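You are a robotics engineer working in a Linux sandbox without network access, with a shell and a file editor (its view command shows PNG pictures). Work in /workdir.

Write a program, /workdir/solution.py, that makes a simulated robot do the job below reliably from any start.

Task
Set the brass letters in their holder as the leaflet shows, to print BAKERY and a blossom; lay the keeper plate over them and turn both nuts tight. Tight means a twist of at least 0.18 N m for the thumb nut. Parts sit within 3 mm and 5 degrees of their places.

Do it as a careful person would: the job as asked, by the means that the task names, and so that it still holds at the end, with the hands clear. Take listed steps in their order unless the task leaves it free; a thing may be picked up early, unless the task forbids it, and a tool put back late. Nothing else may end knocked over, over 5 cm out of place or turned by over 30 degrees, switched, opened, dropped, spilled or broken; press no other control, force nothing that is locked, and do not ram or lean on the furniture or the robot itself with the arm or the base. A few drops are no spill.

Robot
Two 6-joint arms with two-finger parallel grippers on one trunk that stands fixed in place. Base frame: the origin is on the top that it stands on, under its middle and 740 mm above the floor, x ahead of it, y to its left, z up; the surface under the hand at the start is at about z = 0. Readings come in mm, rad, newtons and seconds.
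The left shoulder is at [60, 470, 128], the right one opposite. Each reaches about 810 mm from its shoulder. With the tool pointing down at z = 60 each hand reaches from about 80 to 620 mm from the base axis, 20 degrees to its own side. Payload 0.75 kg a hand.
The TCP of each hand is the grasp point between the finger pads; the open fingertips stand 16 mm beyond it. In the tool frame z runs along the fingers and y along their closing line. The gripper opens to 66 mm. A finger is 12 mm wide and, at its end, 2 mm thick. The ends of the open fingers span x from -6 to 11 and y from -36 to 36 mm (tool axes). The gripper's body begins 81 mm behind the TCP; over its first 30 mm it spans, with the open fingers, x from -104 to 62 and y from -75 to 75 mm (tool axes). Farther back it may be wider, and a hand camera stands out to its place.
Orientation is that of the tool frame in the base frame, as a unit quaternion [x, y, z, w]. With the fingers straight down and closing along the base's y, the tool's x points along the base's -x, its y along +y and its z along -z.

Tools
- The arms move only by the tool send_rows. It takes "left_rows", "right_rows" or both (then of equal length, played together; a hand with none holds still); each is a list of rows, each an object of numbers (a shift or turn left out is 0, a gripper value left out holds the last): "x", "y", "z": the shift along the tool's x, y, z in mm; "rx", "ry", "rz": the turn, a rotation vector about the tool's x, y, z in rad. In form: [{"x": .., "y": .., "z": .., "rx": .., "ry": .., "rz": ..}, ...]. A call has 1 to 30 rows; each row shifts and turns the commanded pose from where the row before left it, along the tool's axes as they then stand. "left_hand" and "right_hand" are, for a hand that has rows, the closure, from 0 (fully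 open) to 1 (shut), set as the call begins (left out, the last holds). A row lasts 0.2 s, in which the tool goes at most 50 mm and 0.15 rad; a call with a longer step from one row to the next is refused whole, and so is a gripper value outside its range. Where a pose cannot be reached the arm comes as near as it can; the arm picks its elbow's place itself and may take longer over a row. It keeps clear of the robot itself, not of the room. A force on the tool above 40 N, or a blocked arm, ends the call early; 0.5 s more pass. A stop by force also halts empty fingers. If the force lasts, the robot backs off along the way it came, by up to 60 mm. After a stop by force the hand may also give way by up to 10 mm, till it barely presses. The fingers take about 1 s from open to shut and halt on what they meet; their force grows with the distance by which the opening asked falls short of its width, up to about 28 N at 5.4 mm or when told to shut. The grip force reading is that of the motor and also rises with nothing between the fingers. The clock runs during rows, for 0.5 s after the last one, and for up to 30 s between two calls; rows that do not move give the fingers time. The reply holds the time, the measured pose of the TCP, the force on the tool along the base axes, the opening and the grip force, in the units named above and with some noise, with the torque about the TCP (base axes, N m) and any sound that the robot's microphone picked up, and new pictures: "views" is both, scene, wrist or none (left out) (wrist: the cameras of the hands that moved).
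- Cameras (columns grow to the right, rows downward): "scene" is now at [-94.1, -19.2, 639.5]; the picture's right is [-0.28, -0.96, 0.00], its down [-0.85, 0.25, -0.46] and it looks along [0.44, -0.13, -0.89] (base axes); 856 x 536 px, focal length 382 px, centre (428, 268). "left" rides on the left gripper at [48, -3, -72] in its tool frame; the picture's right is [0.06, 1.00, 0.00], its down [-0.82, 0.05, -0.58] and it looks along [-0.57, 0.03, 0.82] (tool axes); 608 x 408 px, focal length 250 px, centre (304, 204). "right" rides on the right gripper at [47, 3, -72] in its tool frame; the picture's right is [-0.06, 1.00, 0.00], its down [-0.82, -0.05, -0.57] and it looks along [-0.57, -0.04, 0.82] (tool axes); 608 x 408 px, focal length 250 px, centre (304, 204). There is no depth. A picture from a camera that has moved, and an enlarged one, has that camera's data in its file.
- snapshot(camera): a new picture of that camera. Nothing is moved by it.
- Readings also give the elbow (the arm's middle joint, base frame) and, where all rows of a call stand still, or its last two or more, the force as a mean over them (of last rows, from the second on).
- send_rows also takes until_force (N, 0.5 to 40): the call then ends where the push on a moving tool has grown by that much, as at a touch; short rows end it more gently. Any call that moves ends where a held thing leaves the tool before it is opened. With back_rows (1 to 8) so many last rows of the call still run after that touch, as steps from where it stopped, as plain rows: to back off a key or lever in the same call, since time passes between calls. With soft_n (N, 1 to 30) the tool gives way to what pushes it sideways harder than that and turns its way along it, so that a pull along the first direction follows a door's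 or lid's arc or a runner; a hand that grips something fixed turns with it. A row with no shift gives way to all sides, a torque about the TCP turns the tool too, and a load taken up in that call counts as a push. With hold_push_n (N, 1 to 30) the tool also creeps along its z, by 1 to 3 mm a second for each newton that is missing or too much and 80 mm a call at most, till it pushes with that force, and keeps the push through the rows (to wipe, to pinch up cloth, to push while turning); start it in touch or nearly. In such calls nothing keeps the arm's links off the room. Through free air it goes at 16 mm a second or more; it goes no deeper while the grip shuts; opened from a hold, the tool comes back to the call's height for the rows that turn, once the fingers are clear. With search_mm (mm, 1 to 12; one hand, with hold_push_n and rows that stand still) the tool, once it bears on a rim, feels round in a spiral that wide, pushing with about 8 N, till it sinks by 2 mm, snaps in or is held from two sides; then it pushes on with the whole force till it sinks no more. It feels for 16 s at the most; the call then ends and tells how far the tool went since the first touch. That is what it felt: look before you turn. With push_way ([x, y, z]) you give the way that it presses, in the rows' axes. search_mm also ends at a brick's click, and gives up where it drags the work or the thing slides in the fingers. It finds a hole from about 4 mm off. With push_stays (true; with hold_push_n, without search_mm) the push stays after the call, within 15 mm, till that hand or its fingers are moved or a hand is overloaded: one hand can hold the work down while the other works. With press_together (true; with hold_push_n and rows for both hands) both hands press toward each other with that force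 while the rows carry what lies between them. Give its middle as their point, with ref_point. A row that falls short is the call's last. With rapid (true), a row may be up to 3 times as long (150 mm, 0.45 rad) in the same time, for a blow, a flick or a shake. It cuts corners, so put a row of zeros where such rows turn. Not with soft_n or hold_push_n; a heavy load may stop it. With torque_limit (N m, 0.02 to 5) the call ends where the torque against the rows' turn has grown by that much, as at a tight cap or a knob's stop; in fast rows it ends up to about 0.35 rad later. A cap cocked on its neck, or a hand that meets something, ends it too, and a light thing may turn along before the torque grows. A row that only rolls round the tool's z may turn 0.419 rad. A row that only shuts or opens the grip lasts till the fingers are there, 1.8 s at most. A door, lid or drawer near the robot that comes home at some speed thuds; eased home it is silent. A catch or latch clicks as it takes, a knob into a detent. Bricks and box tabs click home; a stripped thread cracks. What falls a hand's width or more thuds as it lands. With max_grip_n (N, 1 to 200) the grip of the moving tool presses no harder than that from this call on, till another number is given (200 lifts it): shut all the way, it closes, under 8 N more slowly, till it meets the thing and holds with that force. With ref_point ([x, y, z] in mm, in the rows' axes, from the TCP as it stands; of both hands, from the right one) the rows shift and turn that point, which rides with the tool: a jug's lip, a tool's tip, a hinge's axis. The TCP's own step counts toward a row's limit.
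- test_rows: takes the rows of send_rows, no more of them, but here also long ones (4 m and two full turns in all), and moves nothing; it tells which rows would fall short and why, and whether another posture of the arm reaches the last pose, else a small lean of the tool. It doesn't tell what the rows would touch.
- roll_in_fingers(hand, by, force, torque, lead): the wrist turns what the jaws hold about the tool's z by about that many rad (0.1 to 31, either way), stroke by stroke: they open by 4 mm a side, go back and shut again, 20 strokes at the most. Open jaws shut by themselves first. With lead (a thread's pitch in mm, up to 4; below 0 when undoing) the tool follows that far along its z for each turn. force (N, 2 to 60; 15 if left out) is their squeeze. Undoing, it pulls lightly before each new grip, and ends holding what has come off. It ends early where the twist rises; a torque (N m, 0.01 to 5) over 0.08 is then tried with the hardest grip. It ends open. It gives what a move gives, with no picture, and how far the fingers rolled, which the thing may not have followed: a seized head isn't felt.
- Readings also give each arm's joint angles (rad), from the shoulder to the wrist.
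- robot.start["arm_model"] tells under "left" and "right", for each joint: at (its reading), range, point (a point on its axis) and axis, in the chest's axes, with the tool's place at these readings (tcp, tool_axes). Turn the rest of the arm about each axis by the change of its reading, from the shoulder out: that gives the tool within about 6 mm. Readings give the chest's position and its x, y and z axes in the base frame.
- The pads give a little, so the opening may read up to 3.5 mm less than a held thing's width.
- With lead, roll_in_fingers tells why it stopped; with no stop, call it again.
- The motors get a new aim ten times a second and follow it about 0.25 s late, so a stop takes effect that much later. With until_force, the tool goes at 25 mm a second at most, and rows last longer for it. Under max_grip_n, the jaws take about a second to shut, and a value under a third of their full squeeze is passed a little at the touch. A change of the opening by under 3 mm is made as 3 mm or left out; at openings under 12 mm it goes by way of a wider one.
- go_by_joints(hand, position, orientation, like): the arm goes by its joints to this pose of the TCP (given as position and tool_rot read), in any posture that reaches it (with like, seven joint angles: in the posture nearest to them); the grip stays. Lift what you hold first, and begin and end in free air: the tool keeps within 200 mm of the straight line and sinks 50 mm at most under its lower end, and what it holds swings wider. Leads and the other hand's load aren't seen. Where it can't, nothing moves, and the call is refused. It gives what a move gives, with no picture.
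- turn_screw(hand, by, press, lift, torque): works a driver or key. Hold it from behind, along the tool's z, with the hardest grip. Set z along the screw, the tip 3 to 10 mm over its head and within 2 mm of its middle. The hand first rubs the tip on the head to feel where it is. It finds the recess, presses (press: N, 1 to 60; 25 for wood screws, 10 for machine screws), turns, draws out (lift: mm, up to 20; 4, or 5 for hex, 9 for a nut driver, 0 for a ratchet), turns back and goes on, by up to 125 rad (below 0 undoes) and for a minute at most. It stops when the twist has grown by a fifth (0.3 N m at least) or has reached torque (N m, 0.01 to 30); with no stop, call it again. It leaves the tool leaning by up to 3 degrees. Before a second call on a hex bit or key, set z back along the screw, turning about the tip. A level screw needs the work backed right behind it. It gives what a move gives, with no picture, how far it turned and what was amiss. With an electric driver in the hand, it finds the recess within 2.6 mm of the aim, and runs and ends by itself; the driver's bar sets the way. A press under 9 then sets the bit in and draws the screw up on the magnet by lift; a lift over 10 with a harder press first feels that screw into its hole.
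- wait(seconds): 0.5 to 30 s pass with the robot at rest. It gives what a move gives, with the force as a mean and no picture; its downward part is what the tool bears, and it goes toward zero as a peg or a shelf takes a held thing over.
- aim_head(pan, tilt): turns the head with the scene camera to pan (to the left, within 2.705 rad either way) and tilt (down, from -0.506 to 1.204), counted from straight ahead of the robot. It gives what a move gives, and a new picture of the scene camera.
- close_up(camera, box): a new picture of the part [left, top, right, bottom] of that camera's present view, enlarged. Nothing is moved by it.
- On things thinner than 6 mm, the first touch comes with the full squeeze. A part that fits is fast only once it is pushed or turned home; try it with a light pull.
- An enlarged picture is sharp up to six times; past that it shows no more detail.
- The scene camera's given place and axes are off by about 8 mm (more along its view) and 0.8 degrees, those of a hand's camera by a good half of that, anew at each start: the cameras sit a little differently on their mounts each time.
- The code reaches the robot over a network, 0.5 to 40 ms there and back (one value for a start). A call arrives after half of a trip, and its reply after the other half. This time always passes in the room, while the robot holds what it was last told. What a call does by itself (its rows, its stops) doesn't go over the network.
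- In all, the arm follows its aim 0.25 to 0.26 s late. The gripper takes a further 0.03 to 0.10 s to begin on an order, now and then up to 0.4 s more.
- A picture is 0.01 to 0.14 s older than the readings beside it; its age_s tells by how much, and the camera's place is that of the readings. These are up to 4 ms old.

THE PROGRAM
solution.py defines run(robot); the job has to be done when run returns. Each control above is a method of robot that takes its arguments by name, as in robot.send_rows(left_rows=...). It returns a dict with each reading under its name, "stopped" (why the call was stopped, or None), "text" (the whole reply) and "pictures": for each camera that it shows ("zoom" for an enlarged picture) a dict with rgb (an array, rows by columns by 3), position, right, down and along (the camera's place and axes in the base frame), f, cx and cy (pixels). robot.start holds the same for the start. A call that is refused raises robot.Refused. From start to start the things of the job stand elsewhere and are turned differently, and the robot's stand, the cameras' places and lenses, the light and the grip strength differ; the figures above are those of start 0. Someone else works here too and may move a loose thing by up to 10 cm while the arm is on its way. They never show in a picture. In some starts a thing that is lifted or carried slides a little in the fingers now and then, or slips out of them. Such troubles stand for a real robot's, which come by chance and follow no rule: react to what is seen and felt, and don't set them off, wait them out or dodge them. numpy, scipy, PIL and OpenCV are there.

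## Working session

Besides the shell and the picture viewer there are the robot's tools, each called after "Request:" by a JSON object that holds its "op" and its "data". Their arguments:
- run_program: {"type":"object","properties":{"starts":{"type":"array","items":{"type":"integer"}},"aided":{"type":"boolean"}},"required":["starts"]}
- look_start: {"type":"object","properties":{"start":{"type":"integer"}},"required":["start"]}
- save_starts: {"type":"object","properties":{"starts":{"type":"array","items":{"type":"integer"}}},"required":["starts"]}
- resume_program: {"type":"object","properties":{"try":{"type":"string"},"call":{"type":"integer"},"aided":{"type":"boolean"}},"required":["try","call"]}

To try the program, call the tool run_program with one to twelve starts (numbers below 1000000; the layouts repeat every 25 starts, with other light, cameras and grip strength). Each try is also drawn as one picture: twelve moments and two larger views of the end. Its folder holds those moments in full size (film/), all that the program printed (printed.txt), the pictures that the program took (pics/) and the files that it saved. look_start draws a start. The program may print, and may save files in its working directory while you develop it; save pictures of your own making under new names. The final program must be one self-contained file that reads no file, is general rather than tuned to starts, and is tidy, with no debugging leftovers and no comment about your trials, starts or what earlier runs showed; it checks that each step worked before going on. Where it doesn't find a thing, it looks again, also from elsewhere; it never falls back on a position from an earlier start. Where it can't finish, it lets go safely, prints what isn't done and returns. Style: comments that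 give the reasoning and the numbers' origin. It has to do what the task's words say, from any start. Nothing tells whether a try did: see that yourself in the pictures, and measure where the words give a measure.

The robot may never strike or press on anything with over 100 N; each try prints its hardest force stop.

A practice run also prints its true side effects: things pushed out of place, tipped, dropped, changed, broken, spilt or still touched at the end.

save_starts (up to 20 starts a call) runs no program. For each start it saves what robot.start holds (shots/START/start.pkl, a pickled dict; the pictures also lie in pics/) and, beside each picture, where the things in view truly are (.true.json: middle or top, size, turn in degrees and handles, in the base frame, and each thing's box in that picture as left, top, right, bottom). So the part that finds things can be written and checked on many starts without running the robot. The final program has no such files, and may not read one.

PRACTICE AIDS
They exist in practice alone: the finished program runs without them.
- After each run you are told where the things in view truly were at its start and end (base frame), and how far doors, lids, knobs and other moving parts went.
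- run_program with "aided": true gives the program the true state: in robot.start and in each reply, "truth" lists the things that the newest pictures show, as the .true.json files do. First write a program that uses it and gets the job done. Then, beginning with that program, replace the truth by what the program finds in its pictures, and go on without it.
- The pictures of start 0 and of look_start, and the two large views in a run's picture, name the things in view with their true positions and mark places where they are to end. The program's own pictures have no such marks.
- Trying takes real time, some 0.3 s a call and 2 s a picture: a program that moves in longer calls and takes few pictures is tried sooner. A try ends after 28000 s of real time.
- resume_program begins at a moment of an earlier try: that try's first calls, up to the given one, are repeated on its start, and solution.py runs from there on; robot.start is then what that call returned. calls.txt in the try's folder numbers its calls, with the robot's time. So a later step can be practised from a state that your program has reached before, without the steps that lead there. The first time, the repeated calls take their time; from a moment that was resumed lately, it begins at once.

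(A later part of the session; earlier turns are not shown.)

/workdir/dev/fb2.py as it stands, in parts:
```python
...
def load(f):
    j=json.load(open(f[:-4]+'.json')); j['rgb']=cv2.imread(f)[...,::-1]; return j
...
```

Request:
{"op": "run_program", "data": {"starts": [160,161,163,164,165,166,167,168,169,170,171,172]}}

```text
start 160: the program ran to its end; ended at 1284 s after 725 calls; force stops 0; side effects: none; picture: runs/082_start160/film.png
truly, at the start (base frame, mm): letter b block middle [202.0, 290.0, 12.0], turned 10.0 degrees; letter a block middle [36.0, -158.0, 12.0], turned 11.0 degrees; letter k block middle [83.0, 206.0, 12.0], turned -45.0 degrees; letter e block middle [99.0, 160.0, 12.0], turned -87.0 degrees; letter r block middle [193.0, -299.0, 12.0], turned 141.0 degrees; letter y block middle [265.0, 132.0, 12.0], turned -110.0 degrees; blossom block middle [258.0, -272.0, 12.0], turned -14.0 degrees; keeper plate middle [293.0, -114.0, 17.0], turned -89.0 degrees; thumb nut middle [79.0, -49.0, 5.0], turned 31.0 degrees; thumb nut middle [18.0, -301.0, 5.0], turned -155.0 degrees; leaflet middle [473.0, -109.0, 133.0], turned -96.0 degrees; keeper rest middle [293.0, -114.0, 7.0], turned -89.0 degrees; type holder middle [160.0, -110.0, 20.0], turned -90.0 degrees; letter p block middle [70.0, 80.0, 12.0], turned -86.0 degrees; letter f block middle [80.0, -380.0, 12.0], turned -85.0 degrees; gold foil reel middle [560.0, -440.0, 50.0], turned 90.0 degrees
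truly, at the end (base frame, mm): letter b block middle [159.0, -171.0, 26.0], turned -90.0 degrees; letter a block middle [159.0, -152.0, 26.0], turned -90.0 degrees; letter k block middle [159.0, -131.0, 26.0], turned -90.0 degrees; letter e block middle [159.0, -112.0, 26.0], turned -90.0 degrees; letter r block middle [159.0, -93.0, 26.0], turned -90.0 degrees; letter y block middle [159.0, -73.0, 26.0], turned -90.0 degrees; blossom block middle [159.0, -53.0, 26.0], turned -90.0 degrees; keeper plate middle [158.0, -111.0, 24.0], turned -90.0 degrees; thumb nut middle [159.0, -8.0, 32.0], turned 177.0 degrees; thumb nut middle [159.0, -213.0, 32.0], turned -172.0 degrees; cake slice blank right side middle [217.0, 643.0, 1.0], turned to -0.0 degrees (shut 90.0, open 0.0); letter f block middle [80.0, -380.0, 12.0], turned -85.0 degrees; cake slice blank right ear middle [109.0, 610.0, 1.0], turned to -0.0 degrees (shut 107.0, open 0.0); silver foil reel middle [540.0, -520.0, 30.0], turned 90.0 degrees; gold foil reel middle [560.0, -440.0, 50.0], turned 90.0 degrees; leaflet middle [508.0, 700.0, 133.0], turned -90.0 degrees
truly, parts that move: cake slice blank right side turns from 90 (shut) to 0 (open) degrees: -0 at the start, -0 to -0 on the way, -0 at the end; cake slice blank right ear turns from 107 (shut) to 0 (open) degrees: -0 at the start, -0 to -0 on the way, -0 at the end
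Trying again: the A is not where it was.
Done.

start 161: the program ran to its end; ended at 1145 s after 654 calls; force stops 0; side effects: none; picture: runs/082_start161/film.png
truly, at the start (base frame, mm): letter b block middle [228.0, 61.0, 12.0], turned -2.0 degrees; letter a block middle [30.0, -234.0, 12.0], turned -177.0 degrees; letter k block middle [118.0, 243.0, 12.0], turned 165.0 degrees; letter e block middle [211.0, 227.0, 12.0], turned -110.0 degrees; letter r block middle [224.0, 3.0, 12.0], turned 158.0 degrees; letter y block middle [294.0, 104.0, 12.0], turned 152.0 degrees; blossom block middle [129.0, -332.0, 12.0], turned -90.0 degrees; keeper plate middle [288.0, -71.0, 17.0], turned -89.0 degrees; thumb nut middle [0.0, 186.0, 5.0], turned -18.0 degrees; thumb nut middle [334.0, -383.0, 5.0], turned -101.0 degrees; leaflet middle [447.0, -110.0, 133.0], turned -92.0 degrees; keeper rest middle [288.0, -71.0, 7.0], turned -89.0 degrees; type holder middle [160.0, -110.0, 20.0], turned -90.0 degrees; letter p block middle [70.0, 80.0, 12.0], turned -86.0 degrees; letter f block middle [80.0, -380.0, 12.0], turned -85.0 degrees; gold foil reel middle [560.0, -440.0, 50.0], turned 90.0 degrees
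truly, at the end (base frame, mm): letter b block middle [159.0, -171.0, 26.0], turned -90.0 degrees; letter a block middle [159.0, -152.0, 26.0], turned -90.0 degrees; letter k block middle [159.0, -131.0, 26.0], turned -90.0 degrees; letter e block middle [159.0, -112.0, 26.0], turned -90.0 degrees; letter r block middle [159.0, -93.0, 26.0], turned -90.0 degrees; letter y block middle [159.0, -74.0, 26.0], turned -90.0 degrees; blossom block middle [159.0, -54.0, 26.0], turned -90.0 degrees; keeper plate middle [159.0, -110.0, 24.0], turned -90.0 degrees; thumb nut middle [159.0, -8.0, 32.0], turned -34.0 degrees; thumb nut middle [159.0, -213.0, 32.0], turned 103.0 degrees; cake slice blank right side middle [218.0, 642.0, 1.0], turned to -0.0 degrees (shut 90.0, open 0.0); letter f block middle [80.0, -380.0, 12.0], turned -85.0 degrees; cake slice blank right ear middle [109.0, 610.0, 1.0], turned to -0.0 degrees (shut 107.0, open 0.0); silver foil reel middle [540.0, -520.0, 30.0], turned 90.0 degrees; gold foil reel middle [560.0, -440.0, 50.0], turned 90.0 degrees; leaflet middle [509.0, 700.0, 133.0], turned -90.0 degrees
truly, parts that move: cake slice blank right side turns from 90 (shut) to 0 (open) degrees: -0 at the start, -0 to -0 on the way, -0 at the end; cake slice blank right ear turns from 107 (shut) to 0 (open) degrees: -0 at the start, -0 to -0 on the way, -0 at the end
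Done.

start 163: the program ran to its end; ended at 1482 s after 919 calls; force stops 0; side effects: none; picture: runs/082_start163/film.png
truly, at the start (base frame, mm): letter b block middle [150.0, 193.0, 12.0], turned -45.0 degrees; letter a block middle [241.0, -248.0, 12.0], turned -23.0 degrees; letter k block middle [163.0, 69.0, 12.0], turned 51.0 degrees; letter e block middle [128.0, 249.0, 12.0], turned 104.0 degrees; letter r block middle [7.0, -187.0, 12.0], turned -4.0 degrees; letter y block middle [263.0, 151.0, 12.0], turned -96.0 degrees; blossom block middle [153.0, -314.0, 12.0], turned -127.0 degrees; keeper plate middle [221.0, -82.0, 17.0], turned -92.0 degrees; thumb nut middle [34.0, 146.0, 5.0], turned 145.0 degrees; thumb nut middle [178.0, -386.0, 5.0], turned 12.0 degrees; leaflet middle [395.0, -142.0, 133.0], turned -87.0 degrees; keeper rest middle [221.0, -82.0, 7.0], turned -92.0 degrees; type holder middle [110.0, -110.0, 20.0], turned -90.0 degrees; gold foil reel middle [510.0, -440.0, 50.0], turned 90.0 degrees; letter p block middle [20.0, 80.0, 12.0], turned -86.0 degrees; silver foil reel middle [490.0, -520.0, 30.0], turned 90.0 degrees
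truly, at the end (base frame, mm): letter b block middle [109.0, -170.0, 26.0], turned -90.0 degrees; letter a block middle [109.0, -151.0, 26.0], turned -90.0 degrees; letter k block middle [109.0, -130.0, 26.0], turned -90.0 degrees; letter e block middle [109.0, -111.0, 26.0], turned -90.0 degrees; letter r block middle [109.0, -92.0, 26.0], turned -90.0 degrees; letter y block middle [109.0, -72.0, 26.0], turned -90.0 degrees; blossom block middle [109.0, -52.0, 26.0], turned -90.0 degrees; keeper plate middle [109.0, -111.0, 24.0], turned -90.0 degrees; thumb nut middle [110.0, -7.0, 32.0], turned -152.0 degrees; thumb nut middle [110.0, -212.0, 32.0], turned 23.0 degrees; cake slice blank right side middle [168.0, 642.0, 1.0], turned to -0.0 degrees (shut 90.0, open 0.0); silver foil reel middle [490.0, -520.0, 30.0], turned 90.0 degrees; gold foil reel middle [510.0, -440.0, 50.0], turned 90.0 degrees; leaflet middle [459.0, 700.0, 133.0], turned -90.0 degrees; cake slice blank right ear middle [59.0, 610.0, 1.0], turned to -0.0 degrees (shut 107.0, open 0.0); letter f block middle [30.0, -380.0, 12.0], turned -85.0 degrees
truly, parts that move: cake slice blank right side turns from 90 (shut) to 0 (open) degrees: -0 at the start, -0 to -0 on the way, -0 at the end; cake slice blank right ear turns from 107 (shut) to 0 (open) degrees: -0 at the start, -0 to -0 on the way, -0 at the end
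Trying again: the nut is not where it was.
Done.

start 164: the program ran to its end; ended at 1227 s after 698 calls; force stops 0; side effects: none; picture: runs/082_start164/film.png
truly, at the start (base frame, mm): letter b block middle [165.0, 238.0, 12.0], turned 40.0 degrees; letter a block middle [300.0, -363.0, 12.0], turned 15.0 degrees; letter k block middle [165.0, 154.0, 12.0], turned -177.0 degrees; letter e block middle [325.0, 92.0, 12.0], turned 87.0 degrees; letter r block middle [259.0, -266.0, 12.0], turned 3.0 degrees; letter y block middle [12.0, 341.0, 12.0], turned -44.0 degrees; blossom block middle [45.0, -287.0, 12.0], turned -172.0 degrees; keeper plate middle [251.0, -23.0, 17.0], turned -95.0 degrees; thumb nut middle [328.0, -81.0, 5.0], turned 19.0 degrees; thumb nut middle [228.0, -338.0, 5.0], turned 45.0 degrees; keeper rest middle [251.0, -23.0, 7.0], turned -95.0 degrees; leaflet middle [474.0, -124.0, 133.0], turned -87.0 degrees; gold foil reel middle [560.0, -390.0, 50.0], turned 90.0 degrees; type holder middle [160.0, -60.0, 20.0], turned -90.0 degrees; silver foil reel middle [540.0, -470.0, 30.0], turned 90.0 degrees; letter p block middle [70.0, 130.0, 12.0], turned -86.0 degrees
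truly, at the end (base frame, mm): letter b block middle [159.0, -121.0, 26.0], turned -90.0 degrees; letter a block middle [159.0, -102.0, 26.0], turned -90.0 degrees; letter k block middle [159.0, -81.0, 26.0], turned -90.0 degrees; letter e block middle [159.0, -62.0, 26.0], turned -90.0 degrees; letter r block middle [159.0, -43.0, 26.0], turned -90.0 degrees; letter y block middle [159.0, -24.0, 26.0], turned -90.0 degrees; blossom block middle [159.0, -3.0, 26.0], turned -90.0 degrees; keeper plate middle [159.0, -61.0, 24.0], turned -90.0 degrees; thumb nut middle [159.0, 42.0, 32.0], turned -60.0 degrees; thumb nut middle [159.0, -163.0, 32.0], turned 22.0 degrees; letter f block middle [80.0, -330.0, 12.0], turned -85.0 degrees; cake slice blank right side middle [218.0, 692.0, 1.0], turned to -0.0 degrees (shut 90.0, open 0.0); cake slice blank right ear middle [109.0, 660.0, 1.0], turned to -0.0 degrees (shut 107.0, open 0.0); silver foil reel middle [540.0, -470.0, 30.0], turned 90.0 degrees; gold foil reel middle [560.0, -390.0, 50.0], turned 90.0 degrees; brown slice lid middle [307.0, -759.0, 16.0], turned -170.0 degrees
truly, parts that move: cake slice blank right side turns from 90 (shut) to 0 (open) degrees: -0 at the start, -0 to -0 on the way, -0 at the end; cake slice blank right ear turns from 107 (shut) to 0 (open) degrees: -0 at the start, -0 to -0 on the way, -0 at the end
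Done.

start 165: the program ran to its end; ended at 1288 s after 747 calls; force stops 0; side effects: none; picture: runs/082_start165/film.png
truly, at the start (base frame, mm): letter b block middle [221.0, 98.0, 12.0], turned 98.0 degrees; letter a block middle [-62.0, -54.0, 12.0], turned -167.0 degrees; letter k block middle [45.0, 220.0, 12.0], turned -53.0 degrees; letter e block middle [183.0, -14.0, 12.0], turned -163.0 degrees; letter r block middle [209.0, -389.0, 12.0], turned -139.0 degrees; letter y block middle [210.0, 193.0, 12.0], turned 31.0 degrees; blossom block middle [162.0, -246.0, 12.0], turned -56.0 degrees; keeper plate middle [254.0, -46.0, 17.0], turned -89.0 degrees; thumb nut middle [322.0, 153.0, 5.0], turned -37.0 degrees; thumb nut middle [-31.0, -332.0, 5.0], turned -57.0 degrees; leaflet middle [437.0, -118.0, 133.0], turned -96.0 degrees; keeper rest middle [254.0, -46.0, 7.0], turned -89.0 degrees; gold foil reel middle [510.0, -390.0, 50.0], turned 90.0 degrees; type holder middle [110.0, -60.0, 20.0], turned -90.0 degrees; silver foil reel middle [490.0, -470.0, 30.0], turned 90.0 degrees; letter p block middle [20.0, 130.0, 12.0], turned -86.0 degrees
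truly, at the end (base frame, mm): letter b block middle [109.0, -121.0, 26.0], turned -90.0 degrees; letter a block middle [109.0, -102.0, 26.0], turned -90.0 degrees; letter k block middle [109.0, -81.0, 26.0], turned -90.0 degrees; letter e block middle [109.0, -62.0, 26.0], turned -90.0 degrees; letter r block middle [109.0, -43.0, 26.0], turned -90.0 degrees; letter y block middle [109.0, -24.0, 26.0], turned -90.0 degrees; blossom block middle [109.0, -4.0, 26.0], turned -90.0 degrees; keeper plate middle [109.0, -62.0, 24.0], turned -90.0 degrees; thumb nut middle [109.0, 42.0, 32.0], turned 33.0 degrees; thumb nut middle [109.0, -163.0, 32.0], turned -81.0 degrees; silver foil reel middle [490.0, -470.0, 30.0], turned 90.0 degrees; gold foil reel middle [510.0, -390.0, 50.0], turned 90.0 degrees; cake slice blank right side middle [168.0, 692.0, 1.0], turned to -0.0 degrees (shut 90.0, open 0.0); letter f block middle [30.0, -330.0, 12.0], turned -85.0 degrees; cake slice blank right ear middle [59.0, 660.0, 1.0], turned to -0.0 degrees (shut 107.0, open 0.0); brown slice lid middle [257.0, -759.0, 16.0], turned -170.0 degrees
truly, parts that move: cake slice blank right side turns from 90 (shut) to 0 (open) degrees: -0 at the start, -0 to -0 on the way, -0 at the end; cake slice blank right ear turns from 107 (shut) to 0 (open) degrees: -0 at the start, -0 to -0 on the way, -0 at the end
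Trying again: the B is not where it was.
Done.

start 166: the program ran to its end; ended at 1244 s after 712 calls; force stops 0; side effects: none; picture: runs/082_start166/film.png
truly, at the start (base frame, mm): letter b block middle [44.0, 220.0, 12.0], turned -90.0 degrees; letter a block middle [236.0, -286.0, 12.0], turned 82.0 degrees; letter k block middle [41.0, 120.0, 12.0], turned -59.0 degrees; letter e block middle [98.0, 128.0, 12.0], turned 132.0 degrees; letter r block middle [233.0, -93.0, 12.0], turned 170.0 degrees; letter y block middle [129.0, 79.0, 12.0], turned -108.0 degrees; blossom block middle [234.0, -388.0, 12.0], turned 157.0 degrees; keeper plate middle [317.0, -151.0, 17.0], turned -98.0 degrees; thumb nut middle [281.0, 184.0, 5.0], turned 113.0 degrees; thumb nut middle [215.0, -452.0, 5.0], turned 15.0 degrees; leaflet middle [487.0, -28.0, 133.0], turned -92.0 degrees; keeper rest middle [317.0, -151.0, 7.0], turned -98.0 degrees; type holder middle [160.0, -110.0, 20.0], turned -90.0 degrees; letter p block middle [70.0, 80.0, 12.0], turned -86.0 degrees; letter f block middle [80.0, -380.0, 12.0], turned -85.0 degrees; gold foil reel middle [560.0, -440.0, 50.0], turned 90.0 degrees
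truly, at the end (base frame, mm): letter b block middle [159.0, -171.0, 26.0], turned -90.0 degrees; letter a block middle [159.0, -152.0, 26.0], turned -90.0 degrees; letter k block middle [159.0, -131.0, 26.0], turned -90.0 degrees; letter e block middle [159.0, -112.0, 26.0], turned -90.0 degrees; letter r block middle [159.0, -93.0, 26.0], turned -90.0 degrees; letter y block middle [159.0, -74.0, 26.0], turned -90.0 degrees; blossom block middle [159.0, -53.0, 26.0], turned 90.0 degrees; keeper plate middle [159.0, -112.0, 24.0], turned -90.0 degrees; thumb nut middle [159.0, -8.0, 32.0], turned -175.0 degrees; thumb nut middle [159.0, -213.0, 32.0], turned 70.0 degrees; cake slice blank right side middle [218.0, 642.0, 1.0], turned to -0.0 degrees (shut 90.0, open 0.0); letter f block middle [80.0, -380.0, 12.0], turned -85.0 degrees; cake slice blank right ear middle [109.0, 610.0, 1.0], turned to -0.0 degrees (shut 107.0, open 0.0); cake slice blank middle [208.0, 700.0, 1.0], turned -90.0 degrees; silver foil reel middle [540.0, -520.0, 30.0], turned 90.0 degrees; gold foil reel middle [560.0, -440.0, 50.0], turned 90.0 degrees
truly, parts that move: cake slice blank right side turns from 90 (shut) to 0 (open) degrees: -0 at the start, -0 to -0 on the way, -0 at the end; cake slice blank right ear turns from 107 (shut) to 0 (open) degrees: -0 at the start, -0 to -0 on the way, -0 at the end
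Trying again: the B is not where it was.
Done.

start 167: the program ran to its end; ended at 1226 s after 707 calls; force stops 0; side effects: none; picture: runs/082_start167/film.png
truly, at the start (base frame, mm): letter b block middle [143.0, 83.0, 12.0], turned -89.0 degrees; letter a block middle [278.0, -331.0, 12.0], turned 171.0 degrees; letter k block middle [-1.0, 114.0, 12.0], turned -107.0 degrees; letter e block middle [265.0, 93.0, 12.0], turned -64.0 degrees; letter r block middle [-1.0, -189.0, 12.0], turned 89.0 degrees; letter y block middle [49.0, 169.0, 12.0], turned 80.0 degrees; blossom block middle [50.0, -124.0, 12.0], turned -148.0 degrees; keeper plate middle [268.0, -110.0, 17.0], turned -90.0 degrees; thumb nut middle [314.0, 240.0, 5.0], turned 103.0 degrees; thumb nut middle [131.0, -311.0, 5.0], turned -63.0 degrees; leaflet middle [487.0, -128.0, 133.0], turned -94.0 degrees; keeper rest middle [268.0, -110.0, 7.0], turned -90.0 degrees; type holder middle [160.0, -110.0, 20.0], turned -90.0 degrees; letter p block middle [70.0, 80.0, 12.0], turned -86.0 degrees; letter f block middle [80.0, -380.0, 12.0], turned -85.0 degrees; gold foil reel middle [560.0, -440.0, 50.0], turned 90.0 degrees
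truly, at the end (base frame, mm): letter b block middle [159.0, -171.0, 26.0], turned -90.0 degrees; letter a block middle [159.0, -152.0, 26.0], turned -90.0 degrees; letter k block middle [159.0, -131.0, 26.0], turned -90.0 degrees; letter e block middle [159.0, -112.0, 26.0], turned -90.0 degrees; letter r block middle [159.0, -93.0, 26.0], turned -90.0 degrees; letter y block middle [159.0, -73.0, 26.0], turned -90.0 degrees; blossom block middle [159.0, -54.0, 26.0], turned -90.0 degrees; keeper plate middle [160.0, -111.0, 24.0], turned -90.0 degrees; thumb nut middle [159.0, -8.0, 32.0], turned 175.0 degrees; thumb nut middle [159.0, -213.0, 32.0], turned -83.0 degrees; cake slice blank right side middle [217.0, 643.0, 1.0], turned to -0.0 degrees (shut 90.0, open 0.0); letter f block middle [80.0, -380.0, 12.0], turned -85.0 degrees; cake slice blank right ear middle [109.0, 610.0, 1.0], turned to -0.0 degrees (shut 107.0, open 0.0); cake slice blank middle [207.0, 700.0, 1.0], turned -90.0 degrees; silver foil reel middle [540.0, -520.0, 30.0], turned 90.0 degrees; gold foil reel middle [560.0, -440.0, 50.0], turned 90.0 degrees
truly, parts that move: cake slice blank right side turns from 90 (shut) to 0 (open) degrees: -0 at the start, -0 to -0 on the way, -0 at the end; cake slice blank right ear turns from 107 (shut) to 0 (open) degrees: -0 at the start, -0 to -0 on the way, -0 at the end
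Done.

start 168: the program ran to its end; ended at 1946 s after 1066 calls; force stops 0; side effects: none; picture: runs/082_start168/film.png
truly, at the start (base frame, mm): letter b block middle [230.0, -37.0, 12.0], turned 87.0 degrees; letter a block middle [36.0, -94.0, 12.0], turned -90.0 degrees; letter k block middle [54.0, 273.0, 12.0], turned 37.0 degrees; letter e block middle [82.0, 192.0, 12.0], turned 113.0 degrees; letter r block middle [226.0, -336.0, 12.0], turned -66.0 degrees; letter y block middle [31.0, 190.0, 12.0], turned -143.0 degrees; blossom block middle [28.0, -279.0, 12.0], turned 54.0 degrees; keeper plate middle [323.0, -108.0, 17.0], turned -82.0 degrees; thumb nut middle [217.0, 200.0, 5.0], turned -121.0 degrees; thumb nut middle [84.0, -279.0, 5.0], turned 116.0 degrees; leaflet middle [496.0, -131.0, 133.0], turned -93.0 degrees; keeper rest middle [323.0, -108.0, 7.0], turned -82.0 degrees; type holder middle [160.0, -110.0, 20.0], turned -90.0 degrees; letter p block middle [70.0, 80.0, 12.0], turned -86.0 degrees; letter f block middle [80.0, -380.0, 12.0], turned -85.0 degrees
truly, at the end (base frame, mm): letter b block middle [159.0, -171.0, 26.0], turned -90.0 degrees; letter a block middle [159.0, -152.0, 26.0], turned -90.0 degrees; letter k block middle [159.0, -131.0, 26.0], turned -90.0 degrees; letter e block middle [159.0, -112.0, 26.0], turned -90.0 degrees; letter r block middle [159.0, -93.0, 26.0], turned -90.0 degrees; letter y block middle [159.0, -73.0, 26.0], turned -90.0 degrees; blossom block middle [159.0, -54.0, 26.0], turned 90.0 degrees; keeper plate middle [160.0, -111.0, 24.0], turned -90.0 degrees; thumb nut middle [159.0, -8.0, 32.0], turned -54.0 degrees; thumb nut middle [159.0, -213.0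, 32.0], turned 94.0 degrees; cake slice blank right side middle [217.0, 643.0, 1.0], turned to -0.0 degrees (shut 90.0, open 0.0); letter f block middle [80.0, -380.0, 12.0], turned -85.0 degrees; cake slice blank right ear middle [109.0, 610.0, 1.0], turned to -0.0 degrees (shut 107.0, open 0.0); cake slice blank middle [207.0, 700.0, 1.0], turned -90.0 degrees; silver foil reel middle [540.0, -520.0, 30.0], turned 90.0 degrees; gold foil reel middle [560.0, -440.0, 50.0], turned 90.0 degrees
truly, parts that move: cake slice blank right side turns from 90 (shut) to 0 (open) degrees: -0 at the start, -0 to -0 on the way, -0 at the end; cake slice blank right ear turns from 107 (shut) to 0 (open) degrees: -0 at the start, -0 to -0 on the way, -0 at the end
Trying again: the A sits badly in the fingers.
Trying again: the right arm stopped in row 1 (right hand): the held thing left the tool.
Trying again: the left arm stopped in row 4 (left hand): the held thing left the tool.
Trying again: the right arm stopped in row 1 (right hand): the held thing left the tool.
Trying again: the right arm can't reach there.
Trying again: the nut doesn't get tight.
Trying again: the nut doesn't get tight.
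Done.

start 169: the program ran to its end; ended at 1113 s after 651 calls; force stops 0; side effects: none; picture: runs/082_start169/film.png
truly, at the start (base frame, mm): letter b block middle [253.0, -48.0, 12.0], turned -100.0 degrees; letter a block middle [204.0, -274.0, 12.0], turned 168.0 degrees; letter k block middle [189.0, 154.0, 12.0], turned 7.0 degrees; letter e block middle [53.0, -123.0, 12.0], turned -92.0 degrees; letter r block middle [1.0, -123.0, 12.0], turned -20.0 degrees; letter y block middle [23.0, 145.0, 12.0], turned -156.0 degrees; blossom block middle [422.0, -348.0, 12.0], turned 50.0 degrees; keeper plate middle [276.0, -214.0, 17.0], turned -93.0 degrees; thumb nut middle [185.0, 233.0, 5.0], turned 121.0 degrees; thumb nut middle [218.0, -396.0, 5.0], turned -154.0 degrees; leaflet middle [509.0, -45.0, 133.0], turned -91.0 degrees; gold foil reel middle [560.0, -440.0, 50.0], turned 90.0 degrees; keeper rest middle [276.0, -214.0, 7.0], turned -93.0 degrees; silver foil reel middle [540.0, -520.0, 30.0], turned 90.0 degrees; type holder middle [160.0, -110.0, 20.0], turned -90.0 degrees; letter p block middle [70.0, 80.0, 12.0], turned -86.0 degrees
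truly, at the end (base frame, mm): letter b block middle [159.0, -171.0, 26.0], turned -90.0 degrees; letter a block middle [159.0, -152.0, 26.0], turned -90.0 degrees; letter k block middle [159.0, -131.0, 26.0], turned -90.0 degrees; letter e block middle [159.0, -112.0, 26.0], turned -90.0 degrees; letter r block middle [159.0, -93.0, 26.0], turned -90.0 degrees; letter y block middle [159.0, -73.0, 26.0], turned -90.0 degrees; blossom block middle [159.0, -54.0, 26.0], turned -89.0 degrees; keeper plate middle [158.0, -111.0, 24.0], turned -90.0 degrees; thumb nut middle [159.0, -8.0, 32.0], turned -167.0 degrees; thumb nut middle [159.0, -213.0, 32.0], turned -175.0 degrees; cake slice blank right side middle [218.0, 642.0, 1.0], turned to -0.0 degrees (shut 90.0, open 0.0); letter f block middle [80.0, -380.0, 12.0], turned -85.0 degrees; cake slice blank right ear middle [109.0, 610.0, 1.0], turned to -0.0 degrees (shut 107.0, open 0.0); cake slice blank middle [208.0, 700.0, 1.0], turned -90.0 degrees; silver foil reel middle [540.0, -520.0, 30.0], turned 90.0 degrees; keeper rest middle [275.0, -215.0, 7.0], turned -93.0 degrees
truly, parts that move: cake slice blank right side turns from 90 (shut) to 0 (open) degrees: -0 at the start, -0 to -0 on the way, -0 at the end; cake slice blank right ear turns from 107 (shut) to 0 (open) degrees: -0 at the start, -0 to -0 on the way, -0 at the end
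Done.

start 170: the program ran to its end; ended at 1332 s after 756 calls; force stops 0; side effects: none; picture: runs/082_start170/film.png
truly, at the start (base frame, mm): letter b block middle [37.0, 127.0, 12.0], turned -28.0 degrees; letter a block middle [-14.0, -137.0, 12.0], turned 26.0 degrees; letter k block middle [119.0, 140.0, 12.0], turned 152.0 degrees; letter e block middle [238.0, 115.0, 12.0], turned -21.0 degrees; letter r block middle [18.0, -270.0, 12.0], turned -163.0 degrees; letter y block middle [128.0, 310.0, 12.0], turned 104.0 degrees; blossom block middle [257.0, -381.0, 12.0], turned 114.0 degrees; keeper plate middle [276.0, -171.0, 17.0], turned -81.0 degrees; thumb nut middle [120.0, 221.0, 5.0], turned 145.0 degrees; thumb nut middle [184.0, -340.0, 5.0], turned -23.0 degrees; leaflet middle [482.0, -66.0, 133.0], turned -82.0 degrees; type holder middle [160.0, -110.0, 20.0], turned -90.0 degrees; keeper rest middle [276.0, -171.0, 7.0], turned -81.0 degrees; letter p block middle [70.0, 80.0, 12.0], turned -86.0 degrees; letter f block middle [80.0, -380.0, 12.0], turned -85.0 degrees; gold foil reel middle [560.0, -440.0, 50.0], turned 90.0 degrees
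truly, at the end (base frame, mm): letter b block middle [160.0, -171.0, 26.0], turned -90.0 degrees; letter a block middle [159.0, -152.0, 26.0], turned -90.0 degrees; letter k block middle [159.0, -131.0, 26.0], turned -90.0 degrees; letter e block middle [159.0, -112.0, 26.0], turned -90.0 degrees; letter r block middle [159.0, -93.0, 26.0], turned -90.0 degrees; letter y block middle [159.0, -74.0, 26.0], turned -90.0 degrees; blossom block middle [159.0, -54.0, 26.0], turned 90.0 degrees; keeper plate middle [159.0, -112.0, 24.0], turned -90.0 degrees; thumb nut middle [159.0, -8.0, 32.0], turned -133.0 degrees; thumb nut middle [159.0, -213.0, 32.0], turned -42.0 degrees; cake slice blank right side middle [218.0, 642.0, 1.0], turned to -0.0 degrees (shut 90.0, open 0.0); letter f block middle [80.0, -380.0, 12.0], turned -85.0 degrees; cake slice blank right ear middle [109.0, 610.0, 1.0], turned to -0.0 degrees (shut 107.0, open 0.0); cake slice blank middle [208.0, 700.0, 1.0], turned -90.0 degrees; silver foil reel middle [540.0, -520.0, 30.0], turned 90.0 degrees; gold foil reel middle [560.0, -440.0, 50.0], turned 90.0 degrees
truly, parts that move: cake slice blank right side turns from 90 (shut) to 0 (open) degrees: -0 at the start, -0 to -0 on the way, -0 at the end; cake slice blank right ear turns from 107 (shut) to 0 (open) degrees: -0 at the start, -0 to -0 on the way, -0 at the end; cake slice blank heel wall turns from 90 (shut) to 0 (open) degrees: -0 at the start, -0 to -0 on the way, -0 at the end
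Trying again: the right arm stopped in row 4 (right hand): the held thing left the tool.
Trying again: the right arm stopped in row 4 (right hand): the held thing left the tool.
Done.

start 171: the program ran to its end; ended at 1462 s after 849 calls; force stops 0; side effects: none; picture: runs/082_start171/film.png
truly, at the start (base frame, mm): letter b block middle [208.0, 184.0, 12.0], turned 46.0 degrees; letter a block middle [144.0, -361.0, 12.0], turned -61.0 degrees; letter k block middle [97.0, 188.0, 12.0], turned 122.0 degrees; letter e block middle [4.0, 138.0, 12.0], turned 153.0 degrees; letter r block middle [270.0, -263.0, 12.0], turned 119.0 degrees; letter y block middle [312.0, 173.0, 12.0], turned 118.0 degrees; blossom block middle [21.0, -212.0, 12.0], turned 134.0 degrees; keeper plate middle [273.0, -61.0, 17.0], turned -78.0 degrees; thumb nut middle [264.0, 102.0, 5.0], turned 60.0 degrees; thumb nut middle [75.0, -200.0, 5.0], turned -48.0 degrees; leaflet middle [510.0, -172.0, 133.0], turned -94.0 degrees; keeper rest middle [273.0, -61.0, 7.0], turned -78.0 degrees; type holder middle [160.0, -110.0, 20.0], turned -90.0 degrees; letter p block middle [70.0, 80.0, 12.0], turned -86.0 degrees; letter f block middle [80.0, -380.0, 12.0], turned -85.0 degrees; gold foil reel middle [560.0, -440.0, 50.0], turned 90.0 degrees
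truly, at the end (base frame, mm): letter b block middle [159.0, -171.0, 26.0], turned -90.0 degrees; letter a block middle [159.0, -152.0, 26.0], turned -90.0 degrees; letter k block middle [159.0, -131.0, 26.0], turned -90.0 degrees; letter e block middle [159.0, -112.0, 26.0], turned -90.0 degrees; letter r block middle [159.0, -93.0, 26.0], turned -90.0 degrees; letter y block middle [159.0, -73.0, 26.0], turned -90.0 degrees; blossom block middle [159.0, -54.0, 26.0], turned 90.0 degrees; keeper plate middle [159.0, -110.0, 24.0], turned -90.0 degrees; thumb nut middle [159.0, -8.0, 32.0], turned 143.0 degrees; thumb nut middle [159.0, -213.0, 32.0], turned -70.0 degrees; cake slice blank right side middle [217.0, 643.0, 1.0], turned to -0.0 degrees (shut 90.0, open 0.0); letter f block middle [80.0, -380.0, 12.0], turned -85.0 degrees; cake slice blank right ear middle [109.0, 610.0, 1.0], turned to -0.0 degrees (shut 107.0, open 0.0); cake slice blank middle [207.0, 700.0, 1.0], turned -90.0 degrees; silver foil reel middle [540.0, -520.0, 30.0], turned 90.0 degrees; gold foil reel middle [560.0, -440.0, 50.0], turned 90.0 degrees
truly, parts that move: cake slice blank right side turns from 90 (shut) to 0 (open) degrees: -0 at the start, -0 to -0 on the way, -0 at the end; cake slice blank right ear turns from 107 (shut) to 0 (open) degrees: -0 at the start, -0 to -0 on the way, -0 at the end
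Trying again: the right arm stopped in row 7 (right hand): the held thing left the tool.
Trying again: the A is not where it was.
Done.

start 172: the program ran to its end; ended at 716 s after 601 calls; force stops 0; side effects: type y on the floor; picture: runs/082_start172/film.png
truly, at the start (base frame, mm): letter b block middle [34.0, 143.0, 12.0], turned 31.0 degrees; letter a block middle [213.0, -463.0, 12.0], turned 71.0 degrees; letter k block middle [110.0, 184.0, 12.0], turned -101.0 degrees; letter e block middle [309.0, 39.0, 12.0], turned 3.0 degrees; letter r block middle [230.0, -230.0, 12.0], turned 114.0 degrees; letter y block middle [7.0, 86.0, 12.0], turned 124.0 degrees; blossom block middle [314.0, -211.0, 12.0], turned 68.0 degrees; keeper plate middle [247.0, -78.0, 17.0], turned -88.0 degrees; thumb nut middle [264.0, 170.0, 5.0], turned 28.0 degrees; thumb nut middle [265.0, -348.0, 5.0], turned -77.0 degrees; leaflet middle [499.0, -112.0, 133.0], turned -96.0 degrees; keeper rest middle [247.0, -78.0, 7.0], turned -88.0 degrees; type holder middle [160.0, -110.0, 20.0], turned -90.0 degrees; letter p block middle [70.0, 80.0, 12.0], turned -86.0 degrees; letter f block middle [80.0, -380.0, 12.0], turned -85.0 degrees; gold foil reel middle [560.0, -440.0, 50.0], turned 90.0 degrees
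truly, at the end (base frame, mm): letter b block middle [159.0, -170.0, 26.0], turned -89.0 degrees; letter a block middle [159.0, -151.0, 26.0], turned -89.0 degrees; letter k block middle [159.0, -131.0, 26.0], turned -89.0 degrees; letter e block middle [159.0, -111.0, 26.0], turned -89.0 degrees; letter r block middle [159.0, -93.0, 26.0], turned -89.0 degrees; blossom block middle [314.0, -211.0, 12.0], turned 68.0 degrees; keeper plate middle [247.0, -78.0, 17.0], turned -88.0 degrees; thumb nut middle [264.0, 170.0, 5.0], turned 28.0 degrees; thumb nut middle [265.0, -348.0, 5.0], turned -77.0 degrees; cake slice blank right side middle [218.0, 642.0, 1.0], turned to -0.0 degrees (shut 90.0, open 0.0); letter f block middle [80.0, -380.0, 12.0], turned -85.0 degrees; cake slice blank right ear middle [109.0, 610.0, 1.0], turned to -0.0 degrees (shut 107.0, open 0.0); cake slice blank middle [208.0, 700.0, 1.0], turned -90.0 degrees; silver foil reel middle [540.0, -520.0, 30.0], turned 90.0 degrees; gold foil reel middle [560.0, -440.0, 50.0], turned 90.0 degrees; leaflet middle [509.0, 700.0, 133.0], turned -90.0 degrees
truly, parts that move: cake slice blank right side turns from 90 (shut) to 0 (open) degrees: -0 at the start, -0 to -0 on the way, -0 at the end; cake slice blank right ear turns from 107 (shut) to 0 (open) degrees: -0 at the start, -0 to -0 on the way, -0 at the end
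Trying again: the left arm stopped in row 6 (left hand): the held thing left the tool.
Trying again: the Y is not in sight.
Trying again: the Y is not in sight.
Trying again: the Y is not in sight.
Trying again: the Y is not in sight.
Trying again: the Y is not in sight.
Trying again: the Y is not in sight.
Trying again: the Y is not in sight.
Trying again: the Y is not in sight.
Trying again: the Y is not in sight.
Trying again: the Y is not in sight.
Trying again: the Y is not in sight.
Not done: set the Y, set the blossom, lay the keeper on, tighten the right nut, tighten the left nut
```

View /workdir/runs/082_start172/film.png

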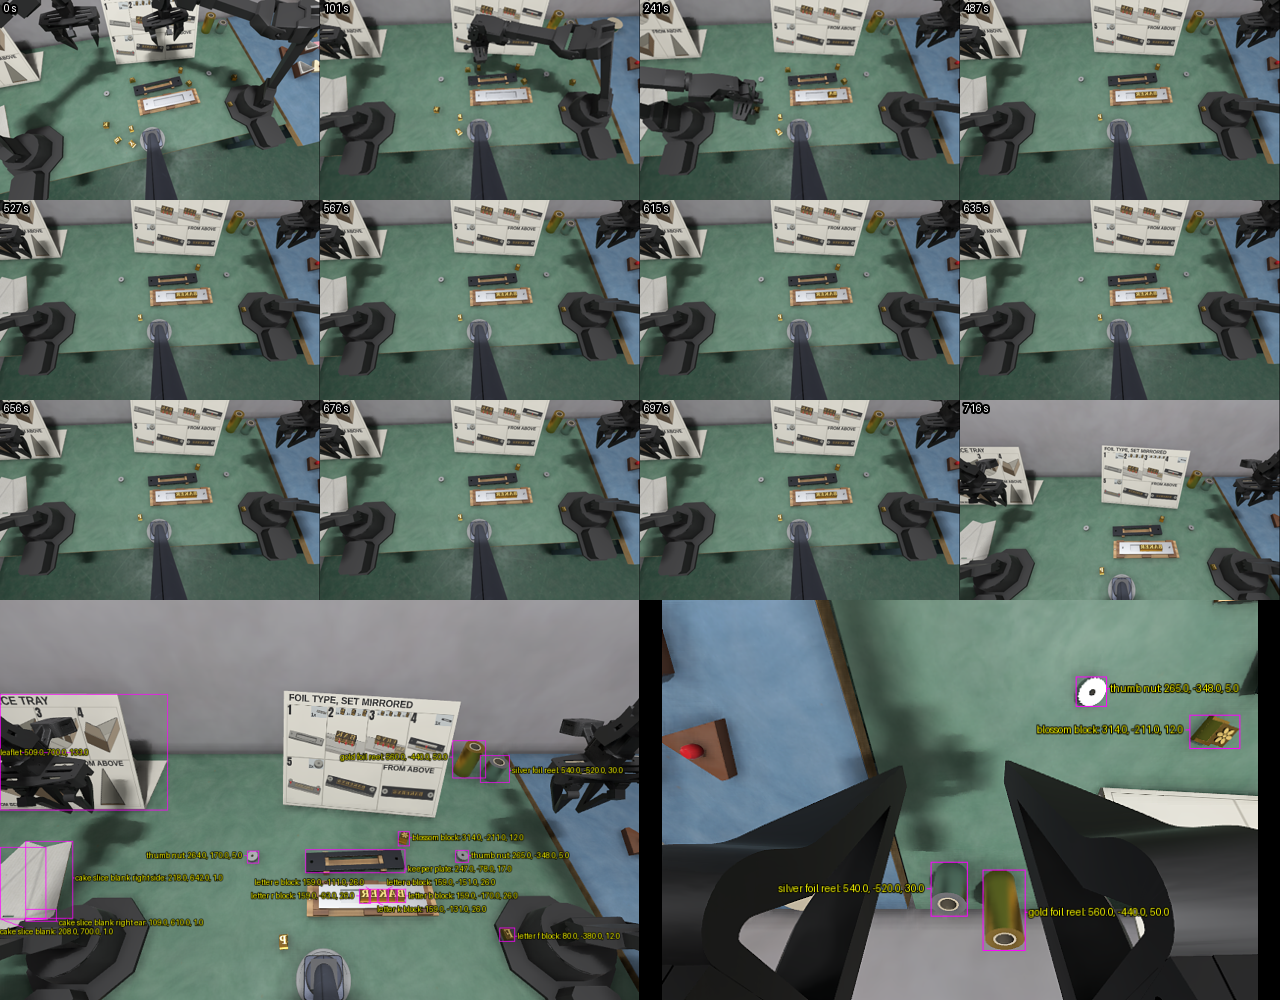

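```bash
cd /workdir; ls runs/082_start172 runs/082_start172/pics | head -30; grep -n aim_head runs/082_start172/calls.txt | head -40; cat dev/sheet.py; cat dev/debug.py
```

```text
runs/082_start172:
calls.txt
film
film.png
pics
printed.txt
solution.py

runs/082_start172/pics:
000_left.json
000_left.png
000_right.json
000_right.png
000_scene.json
000_scene.png
001_left.json
001_left.png
002_right.json
002_right.png
006_zoom.json
006_zoom.png
012_zoom.json
012_zoom.png
015_scene.json
015_scene.png
016_zoom.json
016_zoom.png
017_zoom.json
017_zoom.png
019_zoom.json
11:11 32.4 s aim_head
53:53 93.0 s aim_head
81:81 140.1 s aim_head
113:113 187.5 s aim_head
140:140 228.2 s aim_head
170:170 274.4 s aim_head
197:197 316.8 s aim_head
225:225 355.5 s aim_head
254:254 400.5 s aim_head
283:283 447.1 s aim_head
306:306 487.3 s aim_head
309:309 491.2 s aim_head
316:316 496.6 s aim_head
325:325 503.4 s aim_head
332:332 508.1 s aim_head
335:335 511.9 s aim_head
342:342 517.4 s aim_head
351:351 523.5 s aim_head
358:358 527.5 s aim_head
362:362 532.4 s aim_head
369:369 537.9 s aim_head
378:378 544.4 s aim_head
385:385 548.4 s aim_head
388:388 551.6 s aim_head
395:395 556.3 s aim_head
404:404 562.6 s aim_head
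411:411 566.7 s aim_head
415:415 570.9 s aim_head
422:422 575.7 s aim_head
431:431 582.0 s aim_head
438:438 586.5 s aim_head
445:445 599.0 s aim_head
452:452 604.1 s aim_head
461:461 610.5 s aim_head
468:468 614.7 s aim_head
471:471 618.4 s aim_head
479:479 624.2 s aim_head
488:488 630.7 s aim_head
495:495 635.3 s aim_head
498:498 639.2 s aim_head
import sys,cv2,glob,numpy as np
d=sys.argv[1]; ks=sys.argv[2:]
ims=[]
for k in ks:
    f=glob.glob(f'runs/{d}/pics/{int(k):03d}_*.png')[0]
    im=cv2.resize(cv2.imread(f),(426,280),interpolation=cv2.INTER_AREA); cv2.putText(im,k,(5,22),0,0.7,(0,255,255),2); ims.append(im)
while len(ims)%3: ims.append(ims[0]*0)
cv2.imwrite('pics/a.png',np.vstack([np.hstack(ims[i:i+3]) for i in range(0,len(ims),3)]))


# ===== dev-only instrumentation =====
import sys, time, traceback, pickle
np.set_printoptions(precision=1, suppress=True, linewidth=220)
_LOG = open("log.txt", "w"); _J = {}; _RAW = True; _N = [0, 0]
def log(*a):
    j = _J.get("j"); print(f"[{_N[1]} t{j.link.readings['t']:.0f}]" if j else "", *a, file=_LOG); _LOG.flush()
def fmt(T): return f"{T[:3,3]} r{np.degrees(rotvec(T))}"
def ypr(T): return f"{T[:3,3]} h{np.degrees(heading(T)):.1f} tilt{np.degrees(np.cross(UP,T[:3,2]))[:2]}"
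_fit = fit
def fit(view, edges, T, spread, slack, hidden=None, prior=None):
    R, q = _fit(view, edges, T, spread, slack, hidden, prior)
    who = sys._getframe(1).f_code.co_name
    if who not in ("<genexpr>", "calibrate", "identify", "inspect_holder", "find_keeper"):
        _N[0] += 1
        k = 2; im = cv2.resize(view.rgb[..., ::-1], None, fx=k, fy=k, interpolation=cv2.INTER_CUBIC)
        c = crossings(view, edges, R, 2, hidden)
        if c is not None:
            for (u, v), ok in zip(c[1], (c[4] * (np.abs(c[3]) < 1.3)).max(1) > 0.25):
                cv2.circle(im, (int((u + .5) * k), int((v + .5) * k)), 1, (255, 0, 0) if ok else (0, 0, 255), -1)
        cv2.putText(im, f"{_N[0]} {who} q{q:.2f}", (5, 25), 0, 0.9, (255, 255, 255), 2)
        cv2.imwrite(f"f{_N[0]:03d}.jpg", im, [1, 80])
        pickle.dump((dict(rgb=cv2.imencode(".png", view.rgb)[1], position=view.T[:3, 3], right=view.T[:3, 0], down=view.T[:3, 1], along=view.T[:3, 2], f=view.f, cx=view.centre[0] + .5, cy=view.centre[1] + .5), edges.astype(np.float32), T, spread, slack, None if hidden is None else cv2.imencode(".png", hidden)[1], who), open(f"f{_N[0]:03d}.pkl", "wb")) if _RAW else None
        log(f"  fit{_N[0]} {who} q{q:.2f} d {fmt(inv(T) @ R)}")
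    return R, q
_best_fit = best_fit
def best_fit(view, edges, guesses, *a, **k):
    if sys._getframe(1).f_code.co_name != "sight_holder": return _best_fit(view, edges, guesses, *a, **k)
    def sight_holder(T): return fit(view, edges, T, *a, **k)
    return sight_holder(max(guesses, key=lambda T: _fit(view, edges, T, *a, **k)[1]) if len(guesses) > 1 else guesses[0])
_search = search
def search(view, mark, T, reach, scale, angles):
    R, s = _search(view, mark, T, reach, scale, angles)
    who = sys._getframe(1).f_code.co_name
    if who not in ("<listcomp>", "identify", "calibrate", "inspect_holder", "find_keeper"): log(f"  search {who} s{s:.2f} d {fmt(inv(T) @ R)}")
    return R, s
def _wrap(cls, name, after=None, before=None):
    f = getattr(cls, name)
    def g(self, *a, **k):
        if before: before(self, *a, **k)
        r = f(self, *a, **k)
        if after: after(self, r, *a, **k)
        return r
    setattr(cls, name, g)
def _count(s, r, name, **k):
    _N[1] += 1
    if name not in ("test_rows", "close_up", "aim_head", "send_rows", "snapshot", "wait") or r.get("stopped") or "sound" in r["text"] or "heard" in r["text"] or "out of reach" in r["text"] or k.keys() & {"search_mm", "hold_push_n"}:
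        log("  reply", name, {a: b for a, b in k.items() if "rows" not in a}, "|", " ".join(l for l in r["text"].split("\n") if not l.startswith(("left_", "right_", "chest", "head", "t:")))[:500])
_wrap(Link, "call", _count)
def _F(s): return np.array(s.link.readings[s.side + "_ft_force"])
_wrap(Arm, "settle", lambda s, r, T: log(f" settle {s.side} {T[:3,3]} err {(s.tool-T)[:3,3]} r{np.degrees(rotvec(s.tool@inv(T)))} lead {s.lead[:3]} F{_F(s)}"))
_wrap(Arm, "move", lambda s, r, p, *a: log(f" move {s.side} {p[-1][:3,3]} err {(s.tool-p[-1])[:3,3]} r{np.degrees(rotvec(s.tool@inv(p[-1])))} F{_F(s)}"))
_wrap(Arm, "set_opening", lambda s, r, w: log(f" opening {w:.1f} -> {s.opening} f{s.link.readings[s.side+'_finger_force']}"))
_wrap(Arm, "calibrate", lambda s, r: log(f"calibrate {s.side} {s.calibrated} {s.mount[:3,3]}"))
_wrap(Arm, "level", lambda s, r, T, *a: log(f"  level {ypr(r)} bias {np.degrees(rotvec(s.bias))}" + (f" load {fmt(inv(r)@s.tool@s.grip)}" if s.load else "")))
_wrap(Job, "check_grip", lambda s, r, arm, *a, **k: log(f"  grip {fmt(DOWN@arm.grip)} w{arm.opening}"))
_wrap(Job, "pick", before=lambda s, arm, part, T, hold: log(f"PICK {arm.side} {part.name} {ypr(T)} hold {fmt(hold@DOWN)}"))
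_wrap(Job, "put_down", before=lambda s, arm, T, *a: log(f"PUT {arm.side} {'source' if T is None else ypr(T)}"))
_wrap(Arm, "roll", lambda s, r, a, st, t=None, about=0: log(f"NUT tw{t:.2f}{'+' if r else '-'}" if about else f"  roll {a:.2f} {r} {s.tool[:3,3]} M{np.array(s.link.readings[s.side+'_torque'])*100}"))
_wrap(Arm, "reaches", lambda s, r, g, l, p: None if r else log(f"  noreach {s.side} {ypr(g@DOWN)} {p} {s.link.readings['text'][-110:]}"))
_wrap(Job, "observe", lambda s, r, arm, h, first=False, down=False: log(f"DOWN {(inv(r)@arm.tool@arm.grip)[:3,3] - slot(s.scene.seated, arm.load)[:3,3]}") if down and arm.load is not KEEPER and (inv(r)@arm.tool@arm.grip)[2,3] < 2 else log(f"DOWN {np.r_[(inv(r)@arm.tool@arm.grip)[:3,3], np.degrees(rotvec(inv(r)@arm.tool@arm.grip))]}") if arm.load is KEEPER and (inv(r)@arm.tool@arm.grip)[2,3] < 15.5 else None)

def _sv(s, r, *a):
    log(f"SURVEY holder {ypr(s.holder)} keeper {None if s.keeper is None else ypr(s.keeper)} cov {s.covered} nuts {[(inv(s.holder)@T)[:3,3] for T in s.nuts.values()]} leaflet {ypr(s.leaflet)}")
    log("   seated", " ".join(f"{p.name[:2]}:{T[0,3]-slot(s.seated[:i],p)[0,3]:.2f},{T[1,3]:.1f},{np.degrees(heading(T)):.1f}" for i, (p, T) in enumerate(s.seated)))
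    log("   loose", " ".join(f"{t.part.name[:3] if t.part else '?'}:{t.T[0,3]:.0f},{t.T[1,3]:.0f},{np.degrees(heading(t.T)):.0f}" for t in s.loose))
_wrap(Scene, "survey", _sv)
_tinit = Trouble.__init__
def _ti(s, *a): log("TROUBLE", *a); _tinit(s, *a)
Trouble.__init__ = _ti
def run(robot):
    j = _J["j"] = Job(robot); t0 = time.process_time()
    try: j.run()
    except SystemExit: pass
    except Exception: traceback.print_exc(file=sys.stdout); traceback.print_exc(file=_LOG)
    log("END cpu", time.process_time() - t0)
_wrap(Job, "catches", lambda s, r, arm, tip: log(f"NUT catch {r}"))
_wrap(Arm, "command", lambda s, r, aims, *a, **k: log(f"  pull {s.tool[:3,3]} F{_F(s)}") if sys._getframe(2).f_code.co_name == "stays" else None)
_wrap(Scene, "seek", lambda s, r, w: log(f"NUT seek {w.name} {r and ypr(r.T)}"))
_wrap(Scene, "find_fallen", lambda s, r, w: log(f"NUT seek fallen {w.name} " + (f"{r.part.name} tipped {r.part.tipped:.2f} {ypr(r.T)}" if r else "none")))
_wrap(Job, "sight_stud", lambda s, r, arm, h, x: log(f"NUT tip {r[:3,3]}"))
```

```bash
cd /workdir && sed -n 283,308p runs/082_start172/calls.txt; ls runs/082_start172/pics | awk -F_ '$1>=283 && $1<=308' | grep png; python - <<'E'
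import json,glob
for f in sorted(glob.glob('runs/082_start172/pics/*.json')):
    n=int(f.split('/')[-1][:3])
    if 283<=n<=308:
        j=json.load(open(f)); print(n,f.split('_')[-1],j['position'],j['along'],j['right'])
E
```

```text
283 447.1 s aim_head
284 449.1 s close_up
285 449.3 s close_up
286 449.7 s test_rows
287 450.5 s test_rows
288 450.5 s test_rows
289 457.0 s send_rows
290 460.3 s send_rows
291 462.3 s send_rows
292 464.2 s send_rows
293 464.2 s close_up
294 466.2 s send_rows
295 466.2 s close_up
296 467.4 s send_rows
297 469.5 s send_rows
298 470.8 s send_rows
299 470.8 s close_up
300 472.5 s send_rows
301 474.4 s send_rows
302 475.5 s send_rows
303 482.1 s send_rows
304 484.2 s send_rows
305 486.3 s send_rows
306 487.3 s aim_head
307 489.3 s close_up
308 489.5 s close_up
283_zoom.png
289_scene.png
290_zoom.png
291_zoom.png
296_zoom.png
298_zoom.png
302_zoom.png
307_zoom.png
308_zoom.png
283 zoom.json [151.8, -154.1, 108.7] [0.0512, 0.583, -0.8109] [-0.9866, 0.1557, 0.0497]
289 scene.json [-100.5, -3.1, 632.3] [0.3605, -0.0185, -0.9326] [-0.0514, -0.9987, 0.0]
290 zoom.json [-100.5, -3.1, 632.3] [0.3605, -0.0185, -0.9326] [-0.0514, -0.9987, 0.0]
291 zoom.json [-100.5, -3.1, 632.3] [0.3605, -0.0185, -0.9326] [-0.0514, -0.9987, 0.0]
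296 zoom.json [224.2, -189.4, 136.9] [0.0999, -0.5384, -0.8367] [0.9685, 0.2454, -0.0423]
298 zoom.json [217.8, -188.1, 117.9] [0.1174, -0.5271, -0.8417] [0.9689, 0.2465, -0.0192]
302 zoom.json [214.6, -191.7, 144.5] [0.111, -0.5522, -0.8263] [0.9655, 0.2569, -0.0421]
307 zoom.json [153.6, -139.0, 145.5] [0.0755, 0.5932, -0.8015] [-0.9851, 0.1688, 0.0322]
308 zoom.json [153.6, -139.0, 145.4] [0.0754, 0.5932, -0.8015] [-0.9851, 0.1688, 0.0322]
```

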